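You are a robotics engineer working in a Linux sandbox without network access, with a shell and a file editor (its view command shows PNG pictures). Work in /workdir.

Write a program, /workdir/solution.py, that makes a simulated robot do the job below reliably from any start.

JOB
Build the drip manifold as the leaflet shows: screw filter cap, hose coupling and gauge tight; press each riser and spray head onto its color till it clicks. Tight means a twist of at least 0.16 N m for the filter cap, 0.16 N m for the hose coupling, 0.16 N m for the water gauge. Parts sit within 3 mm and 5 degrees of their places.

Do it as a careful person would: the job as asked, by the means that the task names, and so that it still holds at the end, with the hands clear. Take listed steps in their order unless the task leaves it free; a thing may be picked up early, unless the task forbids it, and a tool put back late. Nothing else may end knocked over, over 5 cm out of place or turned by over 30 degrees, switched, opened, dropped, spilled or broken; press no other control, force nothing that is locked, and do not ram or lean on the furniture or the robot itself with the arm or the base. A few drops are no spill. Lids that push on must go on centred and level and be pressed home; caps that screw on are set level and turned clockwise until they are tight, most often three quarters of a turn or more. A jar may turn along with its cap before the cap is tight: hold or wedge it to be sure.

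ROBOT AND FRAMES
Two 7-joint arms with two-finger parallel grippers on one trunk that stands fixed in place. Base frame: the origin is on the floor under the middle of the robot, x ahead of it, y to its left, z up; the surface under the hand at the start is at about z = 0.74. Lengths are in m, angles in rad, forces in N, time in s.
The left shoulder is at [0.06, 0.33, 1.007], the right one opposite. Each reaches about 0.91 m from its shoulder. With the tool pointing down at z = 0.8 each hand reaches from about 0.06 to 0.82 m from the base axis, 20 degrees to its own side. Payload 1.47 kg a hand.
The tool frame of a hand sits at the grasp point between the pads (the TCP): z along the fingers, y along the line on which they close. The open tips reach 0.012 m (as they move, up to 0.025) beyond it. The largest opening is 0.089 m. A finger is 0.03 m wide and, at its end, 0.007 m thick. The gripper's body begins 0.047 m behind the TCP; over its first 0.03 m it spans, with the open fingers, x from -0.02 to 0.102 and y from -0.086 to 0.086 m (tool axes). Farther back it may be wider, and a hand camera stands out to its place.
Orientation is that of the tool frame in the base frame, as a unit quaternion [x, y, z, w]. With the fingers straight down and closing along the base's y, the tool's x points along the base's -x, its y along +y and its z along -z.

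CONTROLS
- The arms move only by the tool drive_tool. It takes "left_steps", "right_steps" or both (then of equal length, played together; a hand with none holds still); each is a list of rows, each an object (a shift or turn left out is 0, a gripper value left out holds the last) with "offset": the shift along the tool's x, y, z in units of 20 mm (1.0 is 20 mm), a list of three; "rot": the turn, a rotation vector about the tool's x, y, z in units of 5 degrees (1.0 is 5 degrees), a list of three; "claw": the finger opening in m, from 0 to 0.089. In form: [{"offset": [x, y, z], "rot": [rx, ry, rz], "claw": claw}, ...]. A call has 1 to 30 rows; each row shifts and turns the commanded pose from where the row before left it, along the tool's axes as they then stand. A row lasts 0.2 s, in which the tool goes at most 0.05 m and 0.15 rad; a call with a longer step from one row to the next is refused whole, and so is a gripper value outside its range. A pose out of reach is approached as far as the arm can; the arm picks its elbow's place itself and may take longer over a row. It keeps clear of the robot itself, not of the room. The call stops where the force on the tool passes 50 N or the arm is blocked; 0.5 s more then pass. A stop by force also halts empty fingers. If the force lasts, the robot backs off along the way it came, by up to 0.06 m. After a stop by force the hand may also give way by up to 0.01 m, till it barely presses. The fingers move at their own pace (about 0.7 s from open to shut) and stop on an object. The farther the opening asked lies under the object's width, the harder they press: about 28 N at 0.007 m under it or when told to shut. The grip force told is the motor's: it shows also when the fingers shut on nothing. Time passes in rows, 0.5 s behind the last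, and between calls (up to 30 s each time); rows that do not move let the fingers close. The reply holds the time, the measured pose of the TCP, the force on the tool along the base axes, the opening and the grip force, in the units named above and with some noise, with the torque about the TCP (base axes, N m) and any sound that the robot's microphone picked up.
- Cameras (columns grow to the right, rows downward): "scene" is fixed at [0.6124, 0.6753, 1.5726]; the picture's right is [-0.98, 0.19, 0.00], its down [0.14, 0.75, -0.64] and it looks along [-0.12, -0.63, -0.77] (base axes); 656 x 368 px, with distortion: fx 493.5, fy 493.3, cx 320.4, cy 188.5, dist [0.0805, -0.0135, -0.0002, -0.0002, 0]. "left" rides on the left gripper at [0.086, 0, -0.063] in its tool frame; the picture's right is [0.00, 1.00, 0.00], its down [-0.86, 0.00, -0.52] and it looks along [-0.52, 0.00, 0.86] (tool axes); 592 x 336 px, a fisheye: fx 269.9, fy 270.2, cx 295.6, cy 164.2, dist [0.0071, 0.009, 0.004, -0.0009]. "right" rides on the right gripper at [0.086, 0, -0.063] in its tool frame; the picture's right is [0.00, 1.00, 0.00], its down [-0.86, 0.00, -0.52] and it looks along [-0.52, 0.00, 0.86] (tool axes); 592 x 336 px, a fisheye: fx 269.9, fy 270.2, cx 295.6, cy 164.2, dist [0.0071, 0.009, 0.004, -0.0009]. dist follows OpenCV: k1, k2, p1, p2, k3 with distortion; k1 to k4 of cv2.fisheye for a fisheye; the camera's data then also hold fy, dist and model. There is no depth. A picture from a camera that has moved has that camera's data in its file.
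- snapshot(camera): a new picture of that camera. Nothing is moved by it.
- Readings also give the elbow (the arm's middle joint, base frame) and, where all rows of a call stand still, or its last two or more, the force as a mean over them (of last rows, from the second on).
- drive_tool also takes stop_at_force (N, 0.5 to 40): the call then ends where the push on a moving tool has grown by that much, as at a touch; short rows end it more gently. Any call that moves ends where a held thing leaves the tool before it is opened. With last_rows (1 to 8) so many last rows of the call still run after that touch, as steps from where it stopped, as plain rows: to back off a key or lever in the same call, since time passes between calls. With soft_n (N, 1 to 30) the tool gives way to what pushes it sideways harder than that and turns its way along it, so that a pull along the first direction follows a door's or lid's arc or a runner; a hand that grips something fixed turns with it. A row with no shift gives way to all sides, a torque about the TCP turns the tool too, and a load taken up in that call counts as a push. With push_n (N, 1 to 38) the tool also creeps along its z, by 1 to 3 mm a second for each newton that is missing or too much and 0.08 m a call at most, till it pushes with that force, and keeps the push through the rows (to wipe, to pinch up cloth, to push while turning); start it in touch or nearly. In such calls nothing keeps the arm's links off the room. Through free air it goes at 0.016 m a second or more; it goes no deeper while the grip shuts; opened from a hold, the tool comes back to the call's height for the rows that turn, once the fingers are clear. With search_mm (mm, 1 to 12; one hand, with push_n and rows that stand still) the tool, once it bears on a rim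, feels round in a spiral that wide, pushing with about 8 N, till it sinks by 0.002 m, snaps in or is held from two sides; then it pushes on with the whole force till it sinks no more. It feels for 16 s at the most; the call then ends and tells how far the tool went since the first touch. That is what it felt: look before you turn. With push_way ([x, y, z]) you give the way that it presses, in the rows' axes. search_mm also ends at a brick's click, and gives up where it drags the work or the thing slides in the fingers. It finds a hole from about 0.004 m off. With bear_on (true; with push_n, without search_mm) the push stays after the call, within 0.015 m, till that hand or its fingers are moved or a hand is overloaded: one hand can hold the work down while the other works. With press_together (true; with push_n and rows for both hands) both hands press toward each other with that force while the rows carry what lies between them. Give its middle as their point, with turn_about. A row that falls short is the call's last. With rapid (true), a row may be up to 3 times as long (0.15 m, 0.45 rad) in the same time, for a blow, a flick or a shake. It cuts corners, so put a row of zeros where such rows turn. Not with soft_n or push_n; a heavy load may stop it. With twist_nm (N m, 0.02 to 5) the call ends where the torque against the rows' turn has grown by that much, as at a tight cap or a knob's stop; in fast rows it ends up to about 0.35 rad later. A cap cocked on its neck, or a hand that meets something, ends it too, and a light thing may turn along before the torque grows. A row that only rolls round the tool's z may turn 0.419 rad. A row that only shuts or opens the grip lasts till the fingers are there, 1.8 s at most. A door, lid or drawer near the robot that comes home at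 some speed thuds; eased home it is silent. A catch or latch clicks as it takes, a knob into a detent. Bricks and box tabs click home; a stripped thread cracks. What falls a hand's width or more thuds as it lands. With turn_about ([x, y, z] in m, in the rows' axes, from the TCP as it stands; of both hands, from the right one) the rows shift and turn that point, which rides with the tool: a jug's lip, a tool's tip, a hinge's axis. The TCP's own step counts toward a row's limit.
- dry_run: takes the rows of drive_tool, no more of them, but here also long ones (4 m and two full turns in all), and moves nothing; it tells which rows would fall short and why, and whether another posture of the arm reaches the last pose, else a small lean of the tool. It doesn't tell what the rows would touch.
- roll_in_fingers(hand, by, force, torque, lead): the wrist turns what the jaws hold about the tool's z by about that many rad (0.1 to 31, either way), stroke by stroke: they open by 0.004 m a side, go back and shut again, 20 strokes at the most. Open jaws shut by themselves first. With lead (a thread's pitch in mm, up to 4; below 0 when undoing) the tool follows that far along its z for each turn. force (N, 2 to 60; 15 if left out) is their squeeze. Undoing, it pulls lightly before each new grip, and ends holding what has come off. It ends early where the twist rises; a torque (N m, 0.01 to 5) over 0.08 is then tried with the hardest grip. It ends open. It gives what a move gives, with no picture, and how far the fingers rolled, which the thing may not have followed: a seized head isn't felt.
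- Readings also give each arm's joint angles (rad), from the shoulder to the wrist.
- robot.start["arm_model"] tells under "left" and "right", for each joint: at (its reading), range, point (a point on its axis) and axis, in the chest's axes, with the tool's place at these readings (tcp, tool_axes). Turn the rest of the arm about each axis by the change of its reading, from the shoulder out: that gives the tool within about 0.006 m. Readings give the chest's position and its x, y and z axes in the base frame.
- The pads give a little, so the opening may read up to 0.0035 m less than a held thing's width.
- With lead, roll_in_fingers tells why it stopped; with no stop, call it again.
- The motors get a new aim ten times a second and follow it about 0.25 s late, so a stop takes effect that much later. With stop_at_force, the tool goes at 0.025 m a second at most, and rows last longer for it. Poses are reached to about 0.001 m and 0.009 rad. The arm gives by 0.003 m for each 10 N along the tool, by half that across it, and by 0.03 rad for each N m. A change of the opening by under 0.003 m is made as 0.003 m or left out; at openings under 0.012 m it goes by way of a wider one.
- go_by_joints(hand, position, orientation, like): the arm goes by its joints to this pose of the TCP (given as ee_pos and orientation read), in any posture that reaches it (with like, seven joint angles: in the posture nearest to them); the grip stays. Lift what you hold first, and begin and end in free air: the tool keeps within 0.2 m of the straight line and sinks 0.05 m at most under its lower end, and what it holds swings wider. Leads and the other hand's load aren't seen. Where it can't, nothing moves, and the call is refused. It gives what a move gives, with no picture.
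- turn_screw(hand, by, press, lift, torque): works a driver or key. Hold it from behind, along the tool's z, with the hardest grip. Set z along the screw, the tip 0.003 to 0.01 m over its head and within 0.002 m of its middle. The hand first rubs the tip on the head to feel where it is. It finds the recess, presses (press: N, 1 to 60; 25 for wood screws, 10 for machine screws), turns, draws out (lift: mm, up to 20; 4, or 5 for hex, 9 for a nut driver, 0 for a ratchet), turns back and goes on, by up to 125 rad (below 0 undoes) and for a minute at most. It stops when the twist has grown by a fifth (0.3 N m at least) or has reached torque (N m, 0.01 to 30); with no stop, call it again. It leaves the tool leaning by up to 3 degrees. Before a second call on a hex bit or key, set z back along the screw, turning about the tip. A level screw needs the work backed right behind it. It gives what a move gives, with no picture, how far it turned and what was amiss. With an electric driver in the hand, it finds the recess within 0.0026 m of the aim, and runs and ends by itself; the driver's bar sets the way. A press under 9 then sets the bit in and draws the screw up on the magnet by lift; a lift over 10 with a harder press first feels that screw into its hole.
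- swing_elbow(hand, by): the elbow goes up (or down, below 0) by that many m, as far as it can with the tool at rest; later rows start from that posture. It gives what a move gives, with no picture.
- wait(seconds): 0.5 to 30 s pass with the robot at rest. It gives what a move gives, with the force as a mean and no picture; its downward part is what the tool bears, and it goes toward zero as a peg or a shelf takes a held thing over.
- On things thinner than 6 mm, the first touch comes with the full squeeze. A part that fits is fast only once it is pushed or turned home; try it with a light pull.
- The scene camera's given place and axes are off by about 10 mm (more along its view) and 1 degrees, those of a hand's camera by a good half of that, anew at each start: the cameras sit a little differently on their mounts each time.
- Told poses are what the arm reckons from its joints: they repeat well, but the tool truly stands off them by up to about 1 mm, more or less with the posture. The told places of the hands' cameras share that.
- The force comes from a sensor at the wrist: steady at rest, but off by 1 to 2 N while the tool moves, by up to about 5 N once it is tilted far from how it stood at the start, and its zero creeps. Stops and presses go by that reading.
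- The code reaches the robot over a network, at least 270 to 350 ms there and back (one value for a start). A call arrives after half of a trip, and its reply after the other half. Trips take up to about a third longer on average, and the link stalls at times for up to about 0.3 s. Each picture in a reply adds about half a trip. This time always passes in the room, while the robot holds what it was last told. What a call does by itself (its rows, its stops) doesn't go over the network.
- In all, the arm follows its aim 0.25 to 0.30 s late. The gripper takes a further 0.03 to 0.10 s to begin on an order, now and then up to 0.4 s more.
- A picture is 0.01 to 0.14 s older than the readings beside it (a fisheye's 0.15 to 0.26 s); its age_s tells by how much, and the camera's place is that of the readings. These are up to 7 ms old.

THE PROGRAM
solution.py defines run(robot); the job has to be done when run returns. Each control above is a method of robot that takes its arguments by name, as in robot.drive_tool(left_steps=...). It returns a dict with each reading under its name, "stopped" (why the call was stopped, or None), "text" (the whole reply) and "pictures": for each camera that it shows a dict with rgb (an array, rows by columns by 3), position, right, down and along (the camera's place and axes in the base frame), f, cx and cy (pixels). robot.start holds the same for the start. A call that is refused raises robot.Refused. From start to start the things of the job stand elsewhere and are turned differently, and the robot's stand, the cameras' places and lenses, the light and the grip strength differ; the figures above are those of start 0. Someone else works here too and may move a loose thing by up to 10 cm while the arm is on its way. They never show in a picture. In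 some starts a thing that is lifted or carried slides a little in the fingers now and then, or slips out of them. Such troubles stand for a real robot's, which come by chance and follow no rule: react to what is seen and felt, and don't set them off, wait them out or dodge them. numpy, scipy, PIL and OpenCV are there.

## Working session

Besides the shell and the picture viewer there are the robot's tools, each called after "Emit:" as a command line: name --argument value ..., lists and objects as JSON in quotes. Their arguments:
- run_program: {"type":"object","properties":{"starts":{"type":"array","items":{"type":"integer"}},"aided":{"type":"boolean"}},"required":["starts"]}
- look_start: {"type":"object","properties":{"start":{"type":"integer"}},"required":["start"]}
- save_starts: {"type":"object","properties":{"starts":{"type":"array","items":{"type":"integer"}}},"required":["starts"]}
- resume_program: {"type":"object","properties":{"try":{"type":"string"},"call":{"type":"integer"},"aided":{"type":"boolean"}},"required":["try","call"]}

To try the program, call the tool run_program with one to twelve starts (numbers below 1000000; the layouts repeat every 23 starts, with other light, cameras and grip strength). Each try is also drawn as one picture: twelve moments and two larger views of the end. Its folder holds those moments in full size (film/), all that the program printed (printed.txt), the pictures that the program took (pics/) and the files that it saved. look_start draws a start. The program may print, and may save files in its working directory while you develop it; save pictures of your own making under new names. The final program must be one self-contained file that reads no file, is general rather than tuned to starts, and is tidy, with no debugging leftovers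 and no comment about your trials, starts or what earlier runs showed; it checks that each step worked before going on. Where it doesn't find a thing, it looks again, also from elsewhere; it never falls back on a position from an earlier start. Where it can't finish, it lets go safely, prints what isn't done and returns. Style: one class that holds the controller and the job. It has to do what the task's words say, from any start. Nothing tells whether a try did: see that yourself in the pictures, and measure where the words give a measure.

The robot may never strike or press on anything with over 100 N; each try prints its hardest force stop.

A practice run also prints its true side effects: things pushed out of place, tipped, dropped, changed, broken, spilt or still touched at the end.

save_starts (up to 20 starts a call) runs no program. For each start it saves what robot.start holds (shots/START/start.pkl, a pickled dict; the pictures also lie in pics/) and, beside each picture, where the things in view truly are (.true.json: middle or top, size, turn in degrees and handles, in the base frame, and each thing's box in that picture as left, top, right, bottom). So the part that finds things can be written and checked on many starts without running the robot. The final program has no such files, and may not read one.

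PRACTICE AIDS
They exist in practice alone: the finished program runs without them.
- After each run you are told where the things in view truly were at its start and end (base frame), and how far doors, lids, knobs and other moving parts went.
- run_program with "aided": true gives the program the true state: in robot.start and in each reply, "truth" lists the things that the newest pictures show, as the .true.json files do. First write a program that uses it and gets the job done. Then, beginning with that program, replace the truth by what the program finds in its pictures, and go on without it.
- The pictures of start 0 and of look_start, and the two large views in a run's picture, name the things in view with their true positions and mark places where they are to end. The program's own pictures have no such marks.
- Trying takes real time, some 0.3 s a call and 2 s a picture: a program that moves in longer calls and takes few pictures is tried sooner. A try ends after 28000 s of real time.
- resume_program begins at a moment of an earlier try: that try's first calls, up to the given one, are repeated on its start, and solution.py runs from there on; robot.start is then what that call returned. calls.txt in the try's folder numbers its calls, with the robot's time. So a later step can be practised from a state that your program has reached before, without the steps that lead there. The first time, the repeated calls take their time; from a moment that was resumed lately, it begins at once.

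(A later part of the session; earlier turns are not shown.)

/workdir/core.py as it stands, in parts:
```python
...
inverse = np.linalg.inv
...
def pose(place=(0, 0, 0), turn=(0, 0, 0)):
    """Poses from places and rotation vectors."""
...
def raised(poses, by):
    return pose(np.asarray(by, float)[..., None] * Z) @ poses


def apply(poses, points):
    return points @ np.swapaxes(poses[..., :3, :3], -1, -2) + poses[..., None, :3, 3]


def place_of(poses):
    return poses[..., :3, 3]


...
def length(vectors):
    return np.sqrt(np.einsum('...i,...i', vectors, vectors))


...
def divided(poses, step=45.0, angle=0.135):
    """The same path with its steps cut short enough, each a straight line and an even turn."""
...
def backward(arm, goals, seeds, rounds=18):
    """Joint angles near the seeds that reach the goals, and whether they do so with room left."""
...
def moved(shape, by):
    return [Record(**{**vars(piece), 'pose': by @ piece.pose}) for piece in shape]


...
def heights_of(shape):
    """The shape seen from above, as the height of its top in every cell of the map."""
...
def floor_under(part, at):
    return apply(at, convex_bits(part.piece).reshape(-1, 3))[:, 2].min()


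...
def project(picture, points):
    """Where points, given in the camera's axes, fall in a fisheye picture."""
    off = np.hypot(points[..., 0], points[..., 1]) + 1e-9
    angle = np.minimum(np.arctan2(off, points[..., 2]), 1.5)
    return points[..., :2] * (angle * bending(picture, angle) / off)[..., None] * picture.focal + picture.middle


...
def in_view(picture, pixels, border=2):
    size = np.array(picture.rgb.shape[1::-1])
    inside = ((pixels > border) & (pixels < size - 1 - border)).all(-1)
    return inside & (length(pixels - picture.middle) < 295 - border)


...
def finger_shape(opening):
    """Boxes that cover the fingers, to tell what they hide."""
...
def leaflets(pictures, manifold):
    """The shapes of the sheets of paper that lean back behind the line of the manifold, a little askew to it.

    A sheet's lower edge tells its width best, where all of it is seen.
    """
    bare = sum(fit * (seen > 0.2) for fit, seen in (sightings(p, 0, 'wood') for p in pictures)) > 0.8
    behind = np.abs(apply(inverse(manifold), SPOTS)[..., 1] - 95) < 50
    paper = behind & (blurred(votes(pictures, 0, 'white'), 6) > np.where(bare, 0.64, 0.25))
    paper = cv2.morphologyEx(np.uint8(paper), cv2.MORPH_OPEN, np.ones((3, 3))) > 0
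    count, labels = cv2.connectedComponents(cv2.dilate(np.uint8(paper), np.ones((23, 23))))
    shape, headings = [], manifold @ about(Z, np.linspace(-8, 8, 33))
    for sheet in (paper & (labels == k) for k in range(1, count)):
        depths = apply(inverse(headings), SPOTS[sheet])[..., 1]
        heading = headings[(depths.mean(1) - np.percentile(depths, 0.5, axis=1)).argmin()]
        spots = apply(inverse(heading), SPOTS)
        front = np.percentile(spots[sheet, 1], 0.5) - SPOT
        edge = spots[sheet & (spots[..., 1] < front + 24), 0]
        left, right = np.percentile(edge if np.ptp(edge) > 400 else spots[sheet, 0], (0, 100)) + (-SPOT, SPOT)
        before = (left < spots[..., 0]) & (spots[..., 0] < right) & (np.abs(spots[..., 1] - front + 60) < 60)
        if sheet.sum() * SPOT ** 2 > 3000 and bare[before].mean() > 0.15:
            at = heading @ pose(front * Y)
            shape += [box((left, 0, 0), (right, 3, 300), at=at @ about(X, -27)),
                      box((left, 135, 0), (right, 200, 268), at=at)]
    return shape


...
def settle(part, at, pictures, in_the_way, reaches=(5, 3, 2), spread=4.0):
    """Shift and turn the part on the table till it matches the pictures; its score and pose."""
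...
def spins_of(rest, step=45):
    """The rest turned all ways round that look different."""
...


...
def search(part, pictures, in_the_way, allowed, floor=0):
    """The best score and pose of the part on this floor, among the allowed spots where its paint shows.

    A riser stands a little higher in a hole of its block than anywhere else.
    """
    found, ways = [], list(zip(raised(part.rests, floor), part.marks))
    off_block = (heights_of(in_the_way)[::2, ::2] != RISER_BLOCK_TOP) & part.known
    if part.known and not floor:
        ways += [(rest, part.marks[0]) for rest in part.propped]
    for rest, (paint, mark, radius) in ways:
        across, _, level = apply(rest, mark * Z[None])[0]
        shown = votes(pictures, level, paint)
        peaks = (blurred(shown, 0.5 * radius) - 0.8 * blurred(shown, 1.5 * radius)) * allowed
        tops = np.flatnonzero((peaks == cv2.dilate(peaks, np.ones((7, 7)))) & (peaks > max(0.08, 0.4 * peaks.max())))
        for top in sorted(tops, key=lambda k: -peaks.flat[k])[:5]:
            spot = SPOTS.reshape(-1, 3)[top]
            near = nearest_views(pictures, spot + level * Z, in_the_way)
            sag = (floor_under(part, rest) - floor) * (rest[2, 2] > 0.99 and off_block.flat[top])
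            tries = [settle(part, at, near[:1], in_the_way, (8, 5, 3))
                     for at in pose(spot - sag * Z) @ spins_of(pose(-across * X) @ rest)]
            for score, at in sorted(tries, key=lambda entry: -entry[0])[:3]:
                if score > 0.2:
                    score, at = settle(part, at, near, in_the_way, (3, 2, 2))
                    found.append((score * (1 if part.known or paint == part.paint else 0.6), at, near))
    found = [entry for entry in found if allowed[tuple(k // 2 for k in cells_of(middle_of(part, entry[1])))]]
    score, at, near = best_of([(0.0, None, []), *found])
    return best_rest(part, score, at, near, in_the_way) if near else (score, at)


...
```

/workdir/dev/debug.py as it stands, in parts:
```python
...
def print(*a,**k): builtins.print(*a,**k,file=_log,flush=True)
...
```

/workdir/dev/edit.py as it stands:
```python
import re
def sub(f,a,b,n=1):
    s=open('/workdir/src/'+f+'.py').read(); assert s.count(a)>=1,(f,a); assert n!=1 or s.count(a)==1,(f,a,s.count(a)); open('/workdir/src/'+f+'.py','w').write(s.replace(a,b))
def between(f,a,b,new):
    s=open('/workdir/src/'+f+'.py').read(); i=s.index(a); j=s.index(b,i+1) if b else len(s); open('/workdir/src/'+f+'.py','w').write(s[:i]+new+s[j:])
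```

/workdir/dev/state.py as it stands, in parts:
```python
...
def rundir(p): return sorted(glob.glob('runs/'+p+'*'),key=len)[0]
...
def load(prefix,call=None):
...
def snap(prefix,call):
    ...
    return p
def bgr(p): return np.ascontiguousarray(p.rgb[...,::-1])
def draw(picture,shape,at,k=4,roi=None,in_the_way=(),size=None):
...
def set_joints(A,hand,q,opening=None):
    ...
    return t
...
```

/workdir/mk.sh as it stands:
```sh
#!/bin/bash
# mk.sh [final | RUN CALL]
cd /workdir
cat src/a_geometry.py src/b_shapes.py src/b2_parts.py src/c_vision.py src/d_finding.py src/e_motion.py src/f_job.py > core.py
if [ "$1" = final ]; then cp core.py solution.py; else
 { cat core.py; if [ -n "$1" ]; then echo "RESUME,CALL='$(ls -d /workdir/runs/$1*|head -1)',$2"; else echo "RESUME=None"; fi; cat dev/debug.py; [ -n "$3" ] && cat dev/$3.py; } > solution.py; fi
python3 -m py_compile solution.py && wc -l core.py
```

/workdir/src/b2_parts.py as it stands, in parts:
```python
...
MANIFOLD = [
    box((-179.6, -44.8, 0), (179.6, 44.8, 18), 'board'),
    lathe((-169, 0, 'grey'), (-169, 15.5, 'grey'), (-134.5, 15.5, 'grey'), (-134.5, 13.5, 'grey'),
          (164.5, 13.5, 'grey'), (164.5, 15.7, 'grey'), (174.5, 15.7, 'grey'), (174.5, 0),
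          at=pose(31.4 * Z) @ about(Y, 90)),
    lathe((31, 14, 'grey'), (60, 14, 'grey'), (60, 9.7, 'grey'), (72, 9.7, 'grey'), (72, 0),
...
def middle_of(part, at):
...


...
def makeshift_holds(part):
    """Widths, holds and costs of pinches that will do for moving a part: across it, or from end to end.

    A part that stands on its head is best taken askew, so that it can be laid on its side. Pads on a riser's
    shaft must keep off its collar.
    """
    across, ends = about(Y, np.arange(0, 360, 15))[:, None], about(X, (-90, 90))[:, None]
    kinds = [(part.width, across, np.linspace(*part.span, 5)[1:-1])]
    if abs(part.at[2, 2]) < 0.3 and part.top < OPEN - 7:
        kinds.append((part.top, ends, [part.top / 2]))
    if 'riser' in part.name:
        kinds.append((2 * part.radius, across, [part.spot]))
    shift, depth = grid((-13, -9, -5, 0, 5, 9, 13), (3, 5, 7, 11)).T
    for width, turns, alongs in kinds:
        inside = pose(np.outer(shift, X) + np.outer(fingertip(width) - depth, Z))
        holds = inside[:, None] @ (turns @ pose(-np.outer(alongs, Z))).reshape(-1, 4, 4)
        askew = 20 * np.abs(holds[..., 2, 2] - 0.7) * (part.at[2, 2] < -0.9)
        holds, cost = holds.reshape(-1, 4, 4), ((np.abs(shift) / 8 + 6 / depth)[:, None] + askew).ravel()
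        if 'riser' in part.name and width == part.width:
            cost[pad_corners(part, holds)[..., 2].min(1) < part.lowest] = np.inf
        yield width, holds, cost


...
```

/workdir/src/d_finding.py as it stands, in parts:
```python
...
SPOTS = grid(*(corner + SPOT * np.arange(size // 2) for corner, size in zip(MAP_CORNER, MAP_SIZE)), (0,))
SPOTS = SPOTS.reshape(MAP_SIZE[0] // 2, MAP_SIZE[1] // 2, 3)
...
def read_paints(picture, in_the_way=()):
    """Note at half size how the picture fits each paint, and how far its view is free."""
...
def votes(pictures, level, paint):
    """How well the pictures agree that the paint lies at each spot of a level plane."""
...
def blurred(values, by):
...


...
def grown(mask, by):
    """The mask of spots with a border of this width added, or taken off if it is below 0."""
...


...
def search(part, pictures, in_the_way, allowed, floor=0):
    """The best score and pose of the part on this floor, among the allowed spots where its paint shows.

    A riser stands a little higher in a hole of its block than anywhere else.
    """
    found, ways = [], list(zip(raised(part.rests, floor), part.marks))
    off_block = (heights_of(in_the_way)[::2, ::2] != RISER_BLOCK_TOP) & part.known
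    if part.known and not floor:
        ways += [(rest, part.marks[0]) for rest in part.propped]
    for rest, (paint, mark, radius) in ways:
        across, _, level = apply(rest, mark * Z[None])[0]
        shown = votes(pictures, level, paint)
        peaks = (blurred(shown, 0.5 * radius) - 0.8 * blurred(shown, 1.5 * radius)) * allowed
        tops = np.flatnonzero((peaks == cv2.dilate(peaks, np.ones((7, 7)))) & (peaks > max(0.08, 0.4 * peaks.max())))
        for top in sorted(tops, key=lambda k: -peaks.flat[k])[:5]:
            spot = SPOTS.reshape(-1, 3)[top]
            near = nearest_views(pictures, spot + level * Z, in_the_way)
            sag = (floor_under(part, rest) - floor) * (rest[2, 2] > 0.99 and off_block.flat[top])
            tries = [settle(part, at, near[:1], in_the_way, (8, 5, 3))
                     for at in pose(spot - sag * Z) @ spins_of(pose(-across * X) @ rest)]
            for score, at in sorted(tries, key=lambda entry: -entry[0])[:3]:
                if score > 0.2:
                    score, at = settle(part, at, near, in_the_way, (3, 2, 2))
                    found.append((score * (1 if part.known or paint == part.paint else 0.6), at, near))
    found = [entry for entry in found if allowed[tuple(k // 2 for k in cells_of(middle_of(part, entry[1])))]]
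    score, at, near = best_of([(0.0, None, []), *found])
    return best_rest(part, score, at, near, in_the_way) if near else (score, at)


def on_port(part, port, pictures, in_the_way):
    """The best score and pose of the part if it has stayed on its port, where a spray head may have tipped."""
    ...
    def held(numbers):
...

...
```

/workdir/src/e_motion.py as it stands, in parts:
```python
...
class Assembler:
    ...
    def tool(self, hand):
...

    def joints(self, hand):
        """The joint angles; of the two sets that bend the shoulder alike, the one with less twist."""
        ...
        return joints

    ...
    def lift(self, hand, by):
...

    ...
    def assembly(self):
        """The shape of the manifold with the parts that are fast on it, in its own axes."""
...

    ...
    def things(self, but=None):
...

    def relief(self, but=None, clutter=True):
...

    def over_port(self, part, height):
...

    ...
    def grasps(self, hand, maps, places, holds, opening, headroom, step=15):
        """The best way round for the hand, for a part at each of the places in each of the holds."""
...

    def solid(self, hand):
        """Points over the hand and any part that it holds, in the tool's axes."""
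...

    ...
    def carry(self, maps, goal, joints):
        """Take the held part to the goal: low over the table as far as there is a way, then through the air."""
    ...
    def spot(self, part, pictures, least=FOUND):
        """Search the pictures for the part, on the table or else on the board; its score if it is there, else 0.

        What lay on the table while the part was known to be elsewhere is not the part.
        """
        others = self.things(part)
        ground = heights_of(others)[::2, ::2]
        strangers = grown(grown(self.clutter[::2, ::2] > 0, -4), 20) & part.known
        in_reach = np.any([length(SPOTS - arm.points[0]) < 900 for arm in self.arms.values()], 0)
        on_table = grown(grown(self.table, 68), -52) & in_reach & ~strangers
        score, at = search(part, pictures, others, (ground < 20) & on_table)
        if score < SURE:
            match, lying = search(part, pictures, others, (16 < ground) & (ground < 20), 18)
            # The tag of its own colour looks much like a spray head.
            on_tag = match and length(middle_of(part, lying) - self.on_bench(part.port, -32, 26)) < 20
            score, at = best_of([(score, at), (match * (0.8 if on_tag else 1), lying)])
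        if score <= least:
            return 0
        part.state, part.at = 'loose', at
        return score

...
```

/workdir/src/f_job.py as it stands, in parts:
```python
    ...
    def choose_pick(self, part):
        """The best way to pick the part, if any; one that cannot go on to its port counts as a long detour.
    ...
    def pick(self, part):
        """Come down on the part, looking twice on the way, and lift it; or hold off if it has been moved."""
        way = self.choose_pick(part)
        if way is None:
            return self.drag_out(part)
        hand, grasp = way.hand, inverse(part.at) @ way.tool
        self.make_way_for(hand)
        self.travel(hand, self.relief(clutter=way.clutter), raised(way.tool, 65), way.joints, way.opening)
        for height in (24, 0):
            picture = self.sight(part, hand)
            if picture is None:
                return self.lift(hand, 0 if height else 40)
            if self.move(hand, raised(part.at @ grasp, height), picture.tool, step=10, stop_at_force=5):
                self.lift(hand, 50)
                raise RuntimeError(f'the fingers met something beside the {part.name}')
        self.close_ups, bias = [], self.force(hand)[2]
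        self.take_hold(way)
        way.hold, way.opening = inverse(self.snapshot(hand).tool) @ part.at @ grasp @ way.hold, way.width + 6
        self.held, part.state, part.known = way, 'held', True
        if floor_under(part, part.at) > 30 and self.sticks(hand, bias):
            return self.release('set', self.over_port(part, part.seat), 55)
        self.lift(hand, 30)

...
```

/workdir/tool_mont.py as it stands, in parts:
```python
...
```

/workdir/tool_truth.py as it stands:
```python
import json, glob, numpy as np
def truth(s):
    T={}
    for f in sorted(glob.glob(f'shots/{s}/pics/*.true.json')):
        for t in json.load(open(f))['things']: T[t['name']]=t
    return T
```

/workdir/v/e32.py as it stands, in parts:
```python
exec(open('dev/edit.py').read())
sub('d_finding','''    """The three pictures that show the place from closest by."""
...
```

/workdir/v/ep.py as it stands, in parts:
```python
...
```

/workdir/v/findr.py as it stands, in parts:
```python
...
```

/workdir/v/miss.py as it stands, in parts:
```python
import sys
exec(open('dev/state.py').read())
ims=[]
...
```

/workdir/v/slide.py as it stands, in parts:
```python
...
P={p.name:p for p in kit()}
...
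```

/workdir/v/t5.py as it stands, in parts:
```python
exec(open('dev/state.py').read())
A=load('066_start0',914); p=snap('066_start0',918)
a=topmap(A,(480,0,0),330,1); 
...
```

View /workdir/v/a.png

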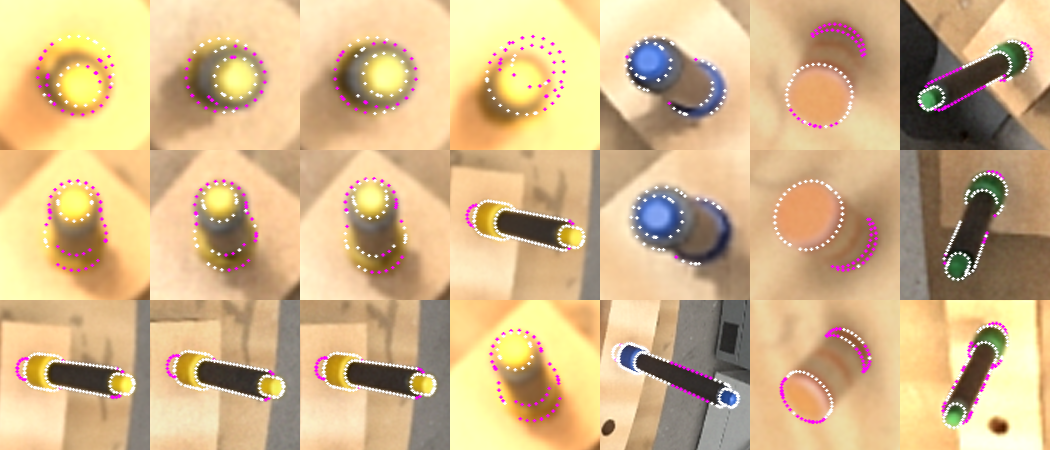

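```bash
cd /workdir; cat > v/e33.py <<'E'
exec(open('dev/edit.py').read())
sub('d_finding','''            sag = (floor_under(part, rest) - floor) * (rest[2, 2] > 0.99 and off_block.flat[top])
            tries = [settle(part, at, near[:1], in_the_way, (8, 5, 3))
                     for at in pose(spot - sag * Z) @ spins_of(pose(-across * X) @ rest)]
''','''            sag = (floor_under(part, rest) - floor) * (rest[2, 2] > 0.99 and off_block.flat[top])
            guesses = pose(spot - sag * Z) @ spins_of(pose(-across * X) @ rest)
            tries = [settle(part, at, [picture], in_the_way, (8, 5, 3))
                     for at in guesses for picture in near[:1 if len(guesses) > 1 else 3]]
''')
sub('d_finding','np.ptp(edge) > 400','np.ptp(edge) > 408')
E
python3 v/e33.py; ./mk.sh final; cp core.py v/core_5d.py; pkill -f findb; (OMP_NUM_THREADS=1 nohup ./py v/findb.py v/core_5d.py 0 2 > v/fb0.txt 2>&1 &) ; OMP_NUM_THREADS=1 timeout 570 ./py v/findb.py v/core_5d.py 1 2; python3 v/findr.py core_5d
```

```text
1992 core.py
core_5d 52 surveys cpu 19.4 {'screen': [0.4, 0.56, 0.68], 'cap': [0.55, 0.66, 0.85], 'coupling': [0.64, 0.67, 0.74], 'gauge': [0.78, 0.81, 0.87], 'riser': [0.51, 0.58, 0.73], 'head': [0.52, 0.61, 0.71]}
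   052_start214 filter cap 0.55 err 2
   052_start220 filter screen 0.40 err None
   052_start222 filter screen 0.46 err 1
   052_start230 yellow riser 0.54 err 1
   052_start230 yellow spray head 0.53 err 1
   057_start234 filter screen 0.56 err 2
   057_start234 yellow spray head 0.56 err 2
   057_start235 yellow riser 0.51 err 1
   057_start237 filter cap 0.55 err 1
   057_start253 yellow spray head 0.55 err 1
   058_start243 yellow riser 0.56 err 1
   058_start249 yellow spray head 0.52 err 1
   062_start257 yellow spray head 0.53 err 0
   062_start260 filter cap 0.55 err 2
   062_start260 yellow riser 0.52 err 1
```

```bash
cd /workdir; cat > v/t7.py <<'E'
exec(open('dev/state.py').read())
ims=[]; place=np.array([682.,242,13])
calls=sorted(int(f.split('_')[-1][:-4]) for f in glob.glob('runs/066_start0/snap_*.pkl'))
for c in [c for c in calls if 90<c<275]:
    p=snap('066_start0',c); u=project(p,apply(inverse(p.camera),place[None]))[0]
    if in_view(p,u,15):
        im=cv2.resize(cv2.getRectSubPix(bgr(p),(130,130),tuple(map(float,u))),(160,160)); cv2.putText(im,str(c),(3,14),0,.5,(255,255,255),1); ims.append(im)
ims=ims[:16]+[np.zeros((160,160,3),np.uint8)]*(-len(ims[:16])%8)
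cv2.imwrite('v/a.png',np.vstack([np.hstack(ims[k:k+8]) for k in range(0,len(ims),8)]))
E
OMP_NUM_THREADS=1 ./py v/t7.py; python3 v/ep.py 066_start0 "filter cap" 40 | cut -c1-140
```

```text
Setback: DROP filter cap.
== filter cap lost call 107 t 187.7 cpu 35
111 TRUE [641. 229.  14.] -2.0 180
   search filter cap 0.68 ( ([638.64, 231.04, 14. ]),  ([0., 0., 1.]))
== filter cap loose call 111 t 192.9 cpu 36
 pick left width 44 11 slant 10 direct True clutter True z [ 0.17 -0. -0.98] [ 0.58 0.47 -0.44 1.91 0.27 0.64 -0.02]
 confirm 0.66 [639.6 229.61 14. ] moved [ 0.96 -1.43 0. ] axis [0. 0. 1.] 1.0
 confirm 0.46 [639.27 228.79 14. ] moved [-0.32 -0.83 0. ] axis [0. 0. 1.] 1.0
120 TRUE [642. 228.  14.] -3.0 180
== filter cap held call 121 t 208.2 cpu 36
126 TRUE [743.  46. 119.] -17.0 180
127 l 4 {'stop_at_force': 4} t 217.3 [740.1 48. 123.8] F [0.5 0.5 0.6] T [0. 0.07 0. ] w 44.0 q -0.012 ["stopped in row 4 (left hand): the f
129 TRUE [744.  46. 126.] -17.0 180
130 l 5 {'stop_at_force': 4} t 221.3 [742.1 48. 123.9] F [0.5 0. 0.4] T [0.02 0.02 0.01] w 44.0 q -0.009 ["stopped in row 4 (left hand): the
132 TRUE [746.  46. 126.] -17.0 180
133 l 5 {'stop_at_force': 4} t 225.2 [739.2 47.5 123.7] F [0. 0. 0.4] T [-0.02 0.03 0. ] w 44.0 q -0.007 ["stopped in row 4 (left hand): the
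135 TRUE [744.  47. 126.] -17.0 180
136 l 5 {'stop_at_force': 4} t 229.0 [741.2 48.5 124.1] F [0.1 0. 0.6] T [0.03 0.03 0.01] w 44.0 q -0.003 ["stopped in row 4 (left hand): th
138 TRUE [745.  47. 126.] -17.0 180
139 l 5 {'stop_at_force': 4} t 233.0 [740.4 46.9 123.9] F [ 0.1 -0.1 0.5] T [0.04 0.01 0.01] w 44.0 q 0.002 ["stopped in row 5 (left hand): 
141 TRUE [744.  45. 126.] -17.0 180
142 l 5 {'stop_at_force': 4} t 236.9 [740.1 48.7 123.9] F [0.2 0.1 0.2] T [-0.03 0.02 0. ] w 44.0 q 0.0 ["stopped in row 5 (left hand): the 
144 TRUE [745.  47. 126.] -17.0 180
145 l 5 {'stop_at_force': 4} t 240.9 [741.3 47.8 123.9] F [0.3 0.2 0.3] T [-0.01 0.01 0.01] w 44.0 q 0.005 ["stopped in row 5 (left hand): t
Setback: the filter cap does not go onto its port.
== filter cap held call 147 t 243.5 cpu 38
 place [639.27 228.79 14. ] [-0. -0. -1.] z [ 0.17 0.02 -0.98]
153 l 13 {'stop_at_force': 3} t 255.1 [637.6 228.2 31.8] F [0.1 0. 0.4] T [-0.02 -0.01 0.01] w 44.0 q [ 0.63 0.62 -0.47 1.91 0.39 0.53 0.1 ]
== filter cap loose call 155 t 258.1 cpu 39
 pick left width 44 7 slant -135 direct False clutter True z [ 0.36 0.61 -0.71] [ 0.56 0.54 -0.14 1.85 -0.95 0.93 2.12]
158 TRUE [642. 229.  14.] 8.0 180
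 confirm 0.73 [641.4 229.42 14. ] moved [2.12 0.64 0. ] axis [-0. -0. -1.] 1.0
 confirm 0.63 [641.63 229.14 14. ] moved [ 0.23 -0.28 0. ] axis [-0. -0. -1.] 1.0
163 TRUE [643. 228.  14.] 8.0 180
== filter cap held call 164 t 282.6 cpu 51
 place [600. 192. 23.97] [ 0. 0.95 -0.31] z [ 0.36 0.49 -0.8 ]
168 l 13 {'stop_at_force': 3} t 296.9 [592.2 179.6 41.5] F [-0.9 -0.3 0.2] T [ 0.01 -0.08 -0.04] w 43.5 q [ 0.99 0.61 -0.58 2.01 -0.6 0.59 -
== filter cap loose call 170 t 300.0 cpu 55
 pick left width 44 11 slant -60 direct True clutter True z [-0. -0.74 -0.67] [-0.2 0.53 0.15 1.87 0.92 1.05 -2.24]
174 TRUE [609. 182.  21.] 178.0 89
```

View /workdir/v/a.png

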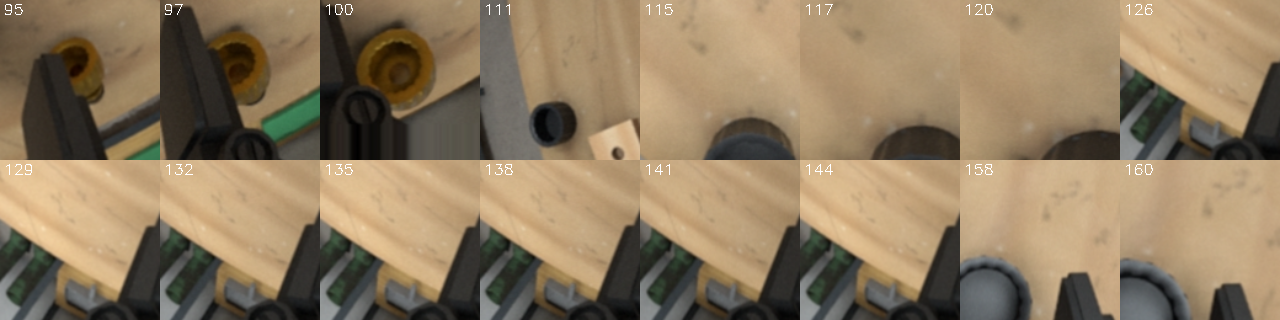

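```bash
cd /workdir; sed -n '/== filter cap loose call 91/,/== filter cap lost/p' runs/066_start0/log.txt | sed -E 's/ +/ /g; s/T \[[^]]*\]//' | cut -c1-170; cat > v/t8.py <<'E'
exec(open('dev/state.py').read())
import re
A=load('066_start0',101); L=open('runs/066_start0/log.txt').read().split('\n')
l=[l for l in L if re.match(r'9[34] l',l) and 'q [' in l][-1]; q=np.array(re.search(r'q \[(.*?)\]',l)[1].split(),float)
p=snap('066_start0',100); tool=raised(p.tool,30); q=backward(A.arms['left'],tool[None],q)[0][0]; set_joints(A,'left',q,44)
class R:
    Refused=KeyError
paths=[]
A.go_along=lambda h,path:(paths.append(path),set_joints(A,h,backward(A.arms[h],path[-1:],A.joints(h),40)[0][0]),True)[-1]
part=A.held.part; maps=A.relief(); rise=part.rim-part.seat+25
way=A.grasps('left',maps,A.over_port(part,part.seat)[None],A.held.hold[None],A.held.opening,rise)
A.carry(maps,raised(way.tools[0,0],rise),way.joints[0,0])
c=np.array([682,242,13.])
for path in paths:
    pts=apply(divided(path,5),A.solid('left')); print(len(path),place_of(path)[::2].round().tolist(),'min dist to coupling middle',length(pts-c).min().round())
E
OMP_NUM_THREADS=1 ./py v/t8.py; python3 v/findr.py core_5d | tail -12
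```

```text
== filter cap loose call 91 t 162.7 cpu 33
 pick left width 44 11 slant 10 direct True clutter True z [ 0.04 -0.17 -0.98] [ 0.19 1. -0.19 0.93 0.35 1.18 -1.35]
93 l 14 t 167.7 [765.2 224.2 97.1] F [0.3 0. 0.2]  w 31.5 q [ 0.21 1.01 -0.23 0.92 0.39 1.19 -1.36] 
94 l 1 t 168.9 [765.1 224.3 96.2] F [ 0.4 0.3 -0.1]  w 54.5 q -1.365 
95 snapshot left TRUE man [683. -13.] -135.0 TRUE part [767. 223. 14.] -107.0 0
 confirm 0.82 [766.48 222.33 14. ] moved [ 0.51 -0.35 0. ] axis [0. 0. 1.] 1.0
96 l 5 {'stop_at_force': 5} t 172.0 [765.9 225.2 56.5] F [ 0.3 0.1 -0.2]  w 54.5 q -1.386 
97 snapshot left TRUE man [683. -13.] -135.0 TRUE part [767. 223. 14.] -107.0 0
 confirm 0.79 [766.56 222.35 14. ] moved [ 0.07 0.02 -0. ] axis [0. 0. 1.] 1.0
98 l 4 {'stop_at_force': 5} t 174.5 [766.6 224.5 31.8] F [ 0.3 0.1 -0.2]  w 54.5 q -1.401 
99 l 1 t 176.2 [766.6 224.4 32.1] F [0.2 0.2 0. ]  w 44.0 q -1.401 
100 snapshot left TRUE man [683. -13.] -135.0 TRUE part [767. 223. 14.] -107.0 0
101 l 3 t 178.1 [767. 225. 61.8] F [ 0.1 0.1 -0.4]  w 44.0 q -1.389 
== filter cap held call 101 t 178.1 cpu 34
103 l 9 t 181.5 [707. 141.2 62.5] F [ 0.5 0.2 -0.4]  w 44.0 q [ 0.41 0.84 -0.24 1.34 0.41 0.93 -1.3 ] 
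105 l 9 t 184.7 [733.8 66.8 169.2] F [ 0.4 0.2 -0.7]  w 44.0 q [ 0.5 0.93 -0.34 0.89 0.38 1.23 -0.69] 
106 l 4 t 186.3 [741. 48.2 169.8] F [0.2 0.2 0. ]  w 50.8 q -0.536 
107 l 1 t 187.7 [741. 48.2 169.6] F [ 0.3 0. -0.1]  w 0.0 q -0.536 ['heard: thud']
Setback: DROP filter cap.
== filter cap lost call 107 t 187.7 cpu 35
9 [[766.0, 224.0, 62.0], [766.0, 212.0, 62.0], [754.0, 188.0, 62.0], [730.0, 164.0, 62.0], [706.0, 140.0, 62.0]] min dist to coupling middle 59.0
12 [[706.0, 140.0, 62.0], [706.0, 140.0, 116.0], [706.0, 140.0, 170.0], [720.0, 104.0, 170.0], [734.0, 67.0, 170.0], [741.0, 49.0, 153.0]] min dist to coupling middle 87.0
   052_start230 yellow riser 0.54 err 1
   052_start230 yellow spray head 0.53 err 1
   057_start234 filter screen 0.56 err 2
   057_start234 yellow spray head 0.56 err 2
   057_start235 yellow riser 0.51 err 1
   057_start237 filter cap 0.55 err 1
   057_start253 yellow spray head 0.55 err 1
   058_start243 yellow riser 0.56 err 1
   058_start249 yellow spray head 0.52 err 1
   062_start257 yellow spray head 0.53 err 0
   062_start260 filter cap 0.55 err 2
   062_start260 yellow riser 0.52 err 1
```

```bash
cd /workdir; (OMP_NUM_THREADS=1 nohup ./py v/findb.py v/core_5d.py 1 2 > v/fb1.txt 2>&1 &) ; cat > v/refind.py <<'E'
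exec(open('dev/state.py').read())
import re,sys
def refind(pre,call,name,most=3):
    L=open(rundir(pre)+'/log.txt').read().split('\n'); i=[k for k,l in enumerate(L) if l.startswith(f'== {name} lost call {call} ')][0]
    A=load(pre,call); part=A.P[name]; part.known=True; P=[]
    for l in L[i+1:]:
        if len(P)>=most: break
        if ' snapshot ' in l:
            p=snap(pre,int(l.split()[0])); read_paints(p,moved(A.assembly(),A.manifold)+A.fixtures); P.append(p); t=re.search(r'TRUE part (.*)',l)
            s=A.spot(part,P,0.0); print(pre,name,l.split()[0],t and t[1],'| port %.2f'%on_port(part,A.over_port(part,0),P,A.things(part))[0],'spot %.2f'%s,middle_of(part,part.at).round(1),part.at[:3,2]); part.state='lost'
if __name__=='__main__':
    refind('066_start16',118,'filter cap'); refind('066_start9',135,'filter cap'); refind('066_start0',593,'yellow riser'); refind('066_start15',642,'yellow riser'); refind('066_start5',516,'yellow riser',4)
E
OMP_NUM_THREADS=1 ./py v/refind.py
```

```text
066_start16 filter cap 122 [698. 196.  92.] 92.0 0 | port 0.62 spot 0.50 [680.5 227.2  21.5] [-0.99  0.13  0.  ]
066_start16 filter cap 125 [698. 196.  92.] 92.0 0 | port 0.69 spot 0.32 [491.4  -5.1  21.5] [ 0. -1.  0.]
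066_start16 filter cap 128 [698. 196.  92.] 92.0 0 | port 0.69 spot 0.33 [491.4 -94.4  21.5] [ 0.01 -1.    0.  ]
066_start9 filter cap 139 [705.  79.  92.] 165.0 0 | port 0.70 spot 0.64 [677.2  58.9  21.5] [-0.81 -0.58  0.  ]
066_start9 filter cap 142 [705.  79.  92.] 165.0 0 | port 0.69 spot 0.34 [491.2  60.5  21.5] [1.   0.09 0.  ]
066_start9 filter cap 147 [705.  79.  92.] 165.0 0 | port 0.63 spot 0.50 [654.6 531.2  14. ] [0. 0. 1.]
066_start0 yellow riser 597 [558. -27.  41.] -127.0 0 | port 0.43 spot 0.63 [558.6 -27.9  40.5] [0. 0. 1.]
066_start0 yellow riser 601 [558. -27.  41.] -127.0 0 | port 0.40 spot 0.71 [558.8 -27.9  40.5] [0. 0. 1.]
066_start0 yellow riser 603 [558. -27.  41.] -127.0 0 | port 0.36 spot 0.77 [558.9 -27.9  40.5] [0. 0. 1.]
066_start15 yellow riser 645 [533. -81.  41.] -79.0 0 | port 0.19 spot 0.46 [532.6 -81.7  40.5] [0. 0. 1.]
066_start15 yellow riser 648 [533. -81.  41.] -79.0 0 | port 0.19 spot 0.56 [532.7 -81.5  40.5] [0. 0. 1.]
066_start15 yellow riser 651 [533. -81.  41.] -79.0 0 | port 0.19 spot 0.61 [532.7 -81.5  40.5] [0. 0. 1.]
066_start5 yellow riser 522 [598.  51.  58.] -96.0 0 | port 0.38 spot 0.43 [617.3  72.9  21.2] [ 0.67  0.59 -0.45]
066_start5 yellow riser 525 [598.  51.  58.] -96.0 0 | port 0.26 spot 0.34 [616.5  77.9  26.4] [ 0.68  0.73 -0.07]
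066_start5 yellow riser 528 [598.  51.  58.] -96.0 0 | port 0.27 spot 0.31 [616.5  77.8  26.4] [ 0.67  0.74 -0.07]
066_start5 yellow riser 531 [598.  51.  58.] -96.0 0 | port 0.27 spot 0.35 [618.   67.2  21.2] [ 0.89  0.11 -0.45]
```

```bash
cd /workdir; cat > v/t9.py <<'E'
exec(open('v/refind.py').read().split("if __name__")[0])
A=load('066_start5',516); part=A.P['yellow riser']; P=[snap('066_start5',c) for c in (522,525,528,531)]; base=A.things(part); ims=[]
for p in P:
    read_paints(p,moved(A.assembly(),A.manifold)+A.fixtures)
    r=settle(part,pose((598,51,18)),[p],base); print('%.2f'%r[0],place_of(r[1]),apply(inverse(A.manifold),place_of(r[1])[None])); ims.append(draw(p,[part.from_afar],r[1],size=250,in_the_way=base))
ground=heights_of(base)[::2,::2]; allowed=(16<ground)&(ground<20)
for n in (1,2,4):
    shown=votes(P[:n],45,'yellow'); peaks=(blurred(shown,4.4)-0.8*blurred(shown,13.2))*allowed
    tops = np.flatnonzero((peaks == cv2.dilate(peaks, np.ones((7, 7)))) & (peaks > 0.08)); print([((SPOTS.reshape(-1,3)[k]-(598,51,0))[:2].astype(int).tolist(),round(float(peaks.flat[k]),2)) for k in sorted(tops,key=lambda k:-peaks.flat[k])[:7]])
cv2.imwrite('v/a.png',np.hstack([cv2.resize(i,(250,250)) for i in ims]))
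E
OMP_NUM_THREADS=1 ./py v/t9.py
```

```text
0.61 [598.01  50.85  18.  ] [[ 85.26 -38.15  17.97]]
0.56 [598.49  50.61  18.  ] [[ 85.49 -37.67  17.97]]
0.71 [598.72  50.73  18.  ] [[ 85.37 -37.45  17.97]]
0.59 [598.01  50.99  18.  ] [[ 85.11 -38.15  17.97]]
[([10, 9], 0.5), ([-66, -119], 0.33), ([-102, -183], 0.13), ([18, -43], 0.11)]
[([10, 5], 0.42), ([-70, -115], 0.34), ([-102, -183], 0.13)]
[([6, 13], 0.45), ([-70, -115], 0.26), ([-94, -179], 0.09)]
```

View /workdir/v/a.png

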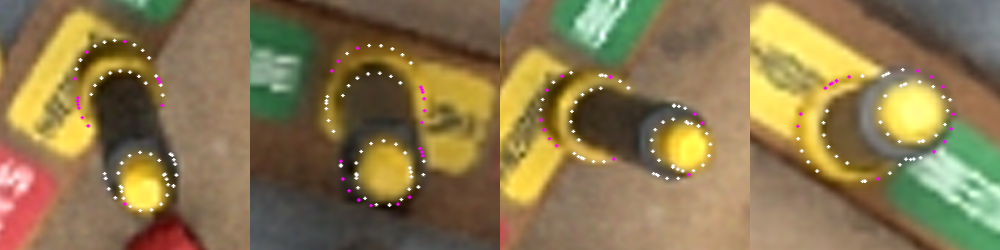

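```bash
cd /workdir; cat > v/e34.py <<'E'
exec(open('dev/edit.py').read())
sub('d_finding','''    if part.known and not floor:
        ways += [(rest, part.marks[0]) for rest in part.propped]
''','''    if 'riser' in part.name:
        ways.append((raised(part.rests[0], floor), (part.paint, part.top - 3, 5)))
    if part.known and not floor:
        ways += [(rest, part.marks[0]) for rest in part.propped]
''')
sub('d_finding','''    A riser stands a little higher in a hole of its block than anywhere else.
''','''    A standing riser also shows by its tip. It stands a little higher in a hole of its block than anywhere else.
''')
E
python3 v/e34.py; ./mk.sh final; OMP_NUM_THREADS=1 ./py v/refind.py | tail -10;  python3 v/findr.py core_5d | sed -n '1p;17,40p'
```

```text
1994 core.py
066_start0 yellow riser 597 [558. -27.  41.] -127.0 0 | port 0.43 spot 0.63 [558.6 -27.9  40.5] [0. 0. 1.]
066_start0 yellow riser 601 [558. -27.  41.] -127.0 0 | port 0.40 spot 0.71 [558.8 -27.9  40.5] [0. 0. 1.]
066_start0 yellow riser 603 [558. -27.  41.] -127.0 0 | port 0.36 spot 0.77 [558.9 -27.9  40.5] [0. 0. 1.]
066_start15 yellow riser 645 [533. -81.  41.] -79.0 0 | port 0.19 spot 0.46 [532.6 -81.7  40.5] [0. 0. 1.]
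066_start15 yellow riser 648 [533. -81.  41.] -79.0 0 | port 0.19 spot 0.57 [532.7 -81.5  40.5] [0. 0. 1.]
066_start15 yellow riser 651 [533. -81.  41.] -79.0 0 | port 0.19 spot 0.61 [532.7 -81.5  40.5] [0. 0. 1.]
066_start5 yellow riser 522 [598.  51.  58.] -96.0 0 | port 0.38 spot 0.61 [593.2  55.2  40.5] [0. 0. 1.]
066_start5 yellow riser 525 [598.  51.  58.] -96.0 0 | port 0.26 spot 0.60 [598.2  50.7  58.5] [0. 0. 1.]
066_start5 yellow riser 528 [598.  51.  58.] -96.0 0 | port 0.27 spot 0.63 [598.3  50.6  58.5] [0. 0. 1.]
066_start5 yellow riser 531 [598.  51.  58.] -96.0 0 | port 0.27 spot 0.62 [598.4  50.7  58.5] [0. 0. 1.]
core_5d 60 surveys cpu 19.6 {'screen': [0.4, 0.55, 0.68], 'cap': [0.55, 0.74, 0.85], 'coupling': [0.64, 0.67, 0.74], 'gauge': [0.63, 0.8, 0.87], 'riser': [0.46, 0.57, 0.73], 'head': [0.41, 0.59, 0.71]}
   063_start274 yellow riser 0.47 err 1
   063_start276 yellow spray head 0.54 err 2
   063_start277 filter screen 0.53 err 8
   063_start277 yellow riser 0.56 err 4
   063_start277 green riser 0.46 err 4
   063_start277 yellow spray head 0.41 err None
   063_start277 blue spray head 0.54 err 7
```

```bash
cd /workdir; cat > v/e35.py <<'E'
exec(open('dev/edit.py').read())
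sub('e_motion','''        on_table = grown(grown(self.table, 68), -52) & in_reach & ~strangers
''','''        board = grown(heights_of(moved(MANIFOLD, self.manifold))[::2, ::2] > 0, -4)
        on_table = grown(grown(self.table, 68), -52) & in_reach & ~strangers & ~board
''')
sub('f_job','''                self.lift(hand, 50)
                raise RuntimeError(f'the fingers met something beside the {part.name}')
        self.close_ups, bias''','''                if self.setbacks > 1:
                    tips = moved(finger_shape(way.opening)[::3], self.tool(hand))
                    self.clutter = np.maximum(self.clutter, heights_of(tips))
                self.lift(hand, 50)
                raise RuntimeError(f'the fingers met something beside the {part.name}')
        self.close_ups, bias''')
sub('f_job','''        """Come down on the part, looking twice on the way, and lift it; or hold off if it has been moved."""
''','''        """Come down on the part, looking twice on the way, and lift it; or hold off if it has been moved.

        Where the fingers keep meeting something, it goes into the map of the clutter.
        """
''')
E
python3 v/e35.py; ./mk.sh final; OMP_NUM_THREADS=1 ./py v/refind.py | tail -4; cat > v/t10.py <<'E'
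exec(open('dev/state.py').read())
A=load('066_start0',922); part=A.P['red spray head']; w=A.choose_pick(part); print(w.width,w.opening,w.direct,w.clutter,w.tool[:3,:3].T)
for k in range(3):
    tool=raised(w.tool,17); A.clutter=np.maximum(A.clutter,heights_of(moved(finger_shape(w.opening)[::3],tool)))
    w=A.choose_pick(part); print(w.width,w.opening,w.direct,w.clutter,w.tool[:3,:].T.round(2).tolist())
E
OMP_NUM_THREADS=1 ./py v/t10.py
```

```text
2001 core.py
066_start5 yellow riser 522 [598.  51.  58.] -96.0 0 | port 0.38 spot 0.61 [593.3  55.2  40.5] [0. 0. 1.]
066_start5 yellow riser 525 [598.  51.  58.] -96.0 0 | port 0.26 spot 0.60 [598.2  50.7  58.5] [0. 0. 1.]
066_start5 yellow riser 528 [598.  51.  58.] -96.0 0 | port 0.27 spot 0.63 [598.3  50.6  58.5] [0. 0. 1.]
066_start5 yellow riser 531 [598.  51.  58.] -96.0 0 | port 0.27 spot 0.62 [598.4  50.7  58.5] [0. 0. 1.]
16.6 27.6 True True [[-0.82 -0.57  0.09]
 [-0.57  0.82  0.  ]
 [-0.07 -0.05 -1.  ]]
16.6 27.6 True False [[-0.82, -0.57, 0.09], [-0.57, 0.82, 0.0], [-0.07, -0.05, -1.0], [364.13, -39.76, 28.02]]
16.6 27.6 True False [[-0.82, -0.57, 0.09], [-0.57, 0.82, 0.0], [-0.07, -0.05, -1.0], [364.13, -39.76, 28.02]]
16.6 27.6 True False [[-0.82, -0.57, 0.09], [-0.57, 0.82, 0.0], [-0.07, -0.05, -1.0], [364.13, -39.76, 28.02]]
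```

```bash
cd /workdir && pkill -f findb; ls; wc -l src/*.py; cat v/e35.py; cat mk.sh
```

```text
__pycache__
core.py
dev
lg
mk.sh
pics
py
runs
shots
solution.py
src
src_ctx10
src_ctx11
src_ctx12
src_ctx13
src_ctx14
src_ctx15
src_ctx8
src_ctx9
start0
t.py
tool_mont.py
tool_truth.py
v
   208 src/a_geometry.py
   186 src/b2_parts.py
    82 src/b_shapes.py
   275 src/c_vision.py
   323 src/d_finding.py
   435 src/e_motion.py
   492 src/f_job.py
  2001 total
exec(open('dev/edit.py').read())
sub('e_motion','''        on_table = grown(grown(self.table, 68), -52) & in_reach & ~strangers
''','''        board = grown(heights_of(moved(MANIFOLD, self.manifold))[::2, ::2] > 0, -4)
        on_table = grown(grown(self.table, 68), -52) & in_reach & ~strangers & ~board
''')
sub('f_job','''                self.lift(hand, 50)
                raise RuntimeError(f'the fingers met something beside the {part.name}')
        self.close_ups, bias''','''                if self.setbacks > 1:
                    tips = moved(finger_shape(way.opening)[::3], self.tool(hand))
                    self.clutter = np.maximum(self.clutter, heights_of(tips))
                self.lift(hand, 50)
                raise RuntimeError(f'the fingers met something beside the {part.name}')
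        self.close_ups, bias''')
sub('f_job','''        """Come down on the part, looking twice on the way, and lift it; or hold off if it has been moved."""
''','''        """Come down on the part, looking twice on the way, and lift it; or hold off if it has been moved.

        Where the fingers keep meeting something, it goes into the map of the clutter.
        """
''')
#!/bin/bash
# mk.sh [final | RUN CALL]
cd /workdir
cat src/a_geometry.py src/b_shapes.py src/b2_parts.py src/c_vision.py src/d_finding.py src/e_motion.py src/f_job.py > core.py
if [ "$1" = final ]; then cp core.py solution.py; else
 { cat core.py; if [ -n "$1" ]; then echo "RESUME,CALL='$(ls -d /workdir/runs/$1*|head -1)',$2"; else echo "RESUME=None"; fi; cat dev/debug.py; [ -n "$3" ] && cat dev/$3.py; } > solution.py; fi
python3 -m py_compile solution.py && wc -l core.py
```

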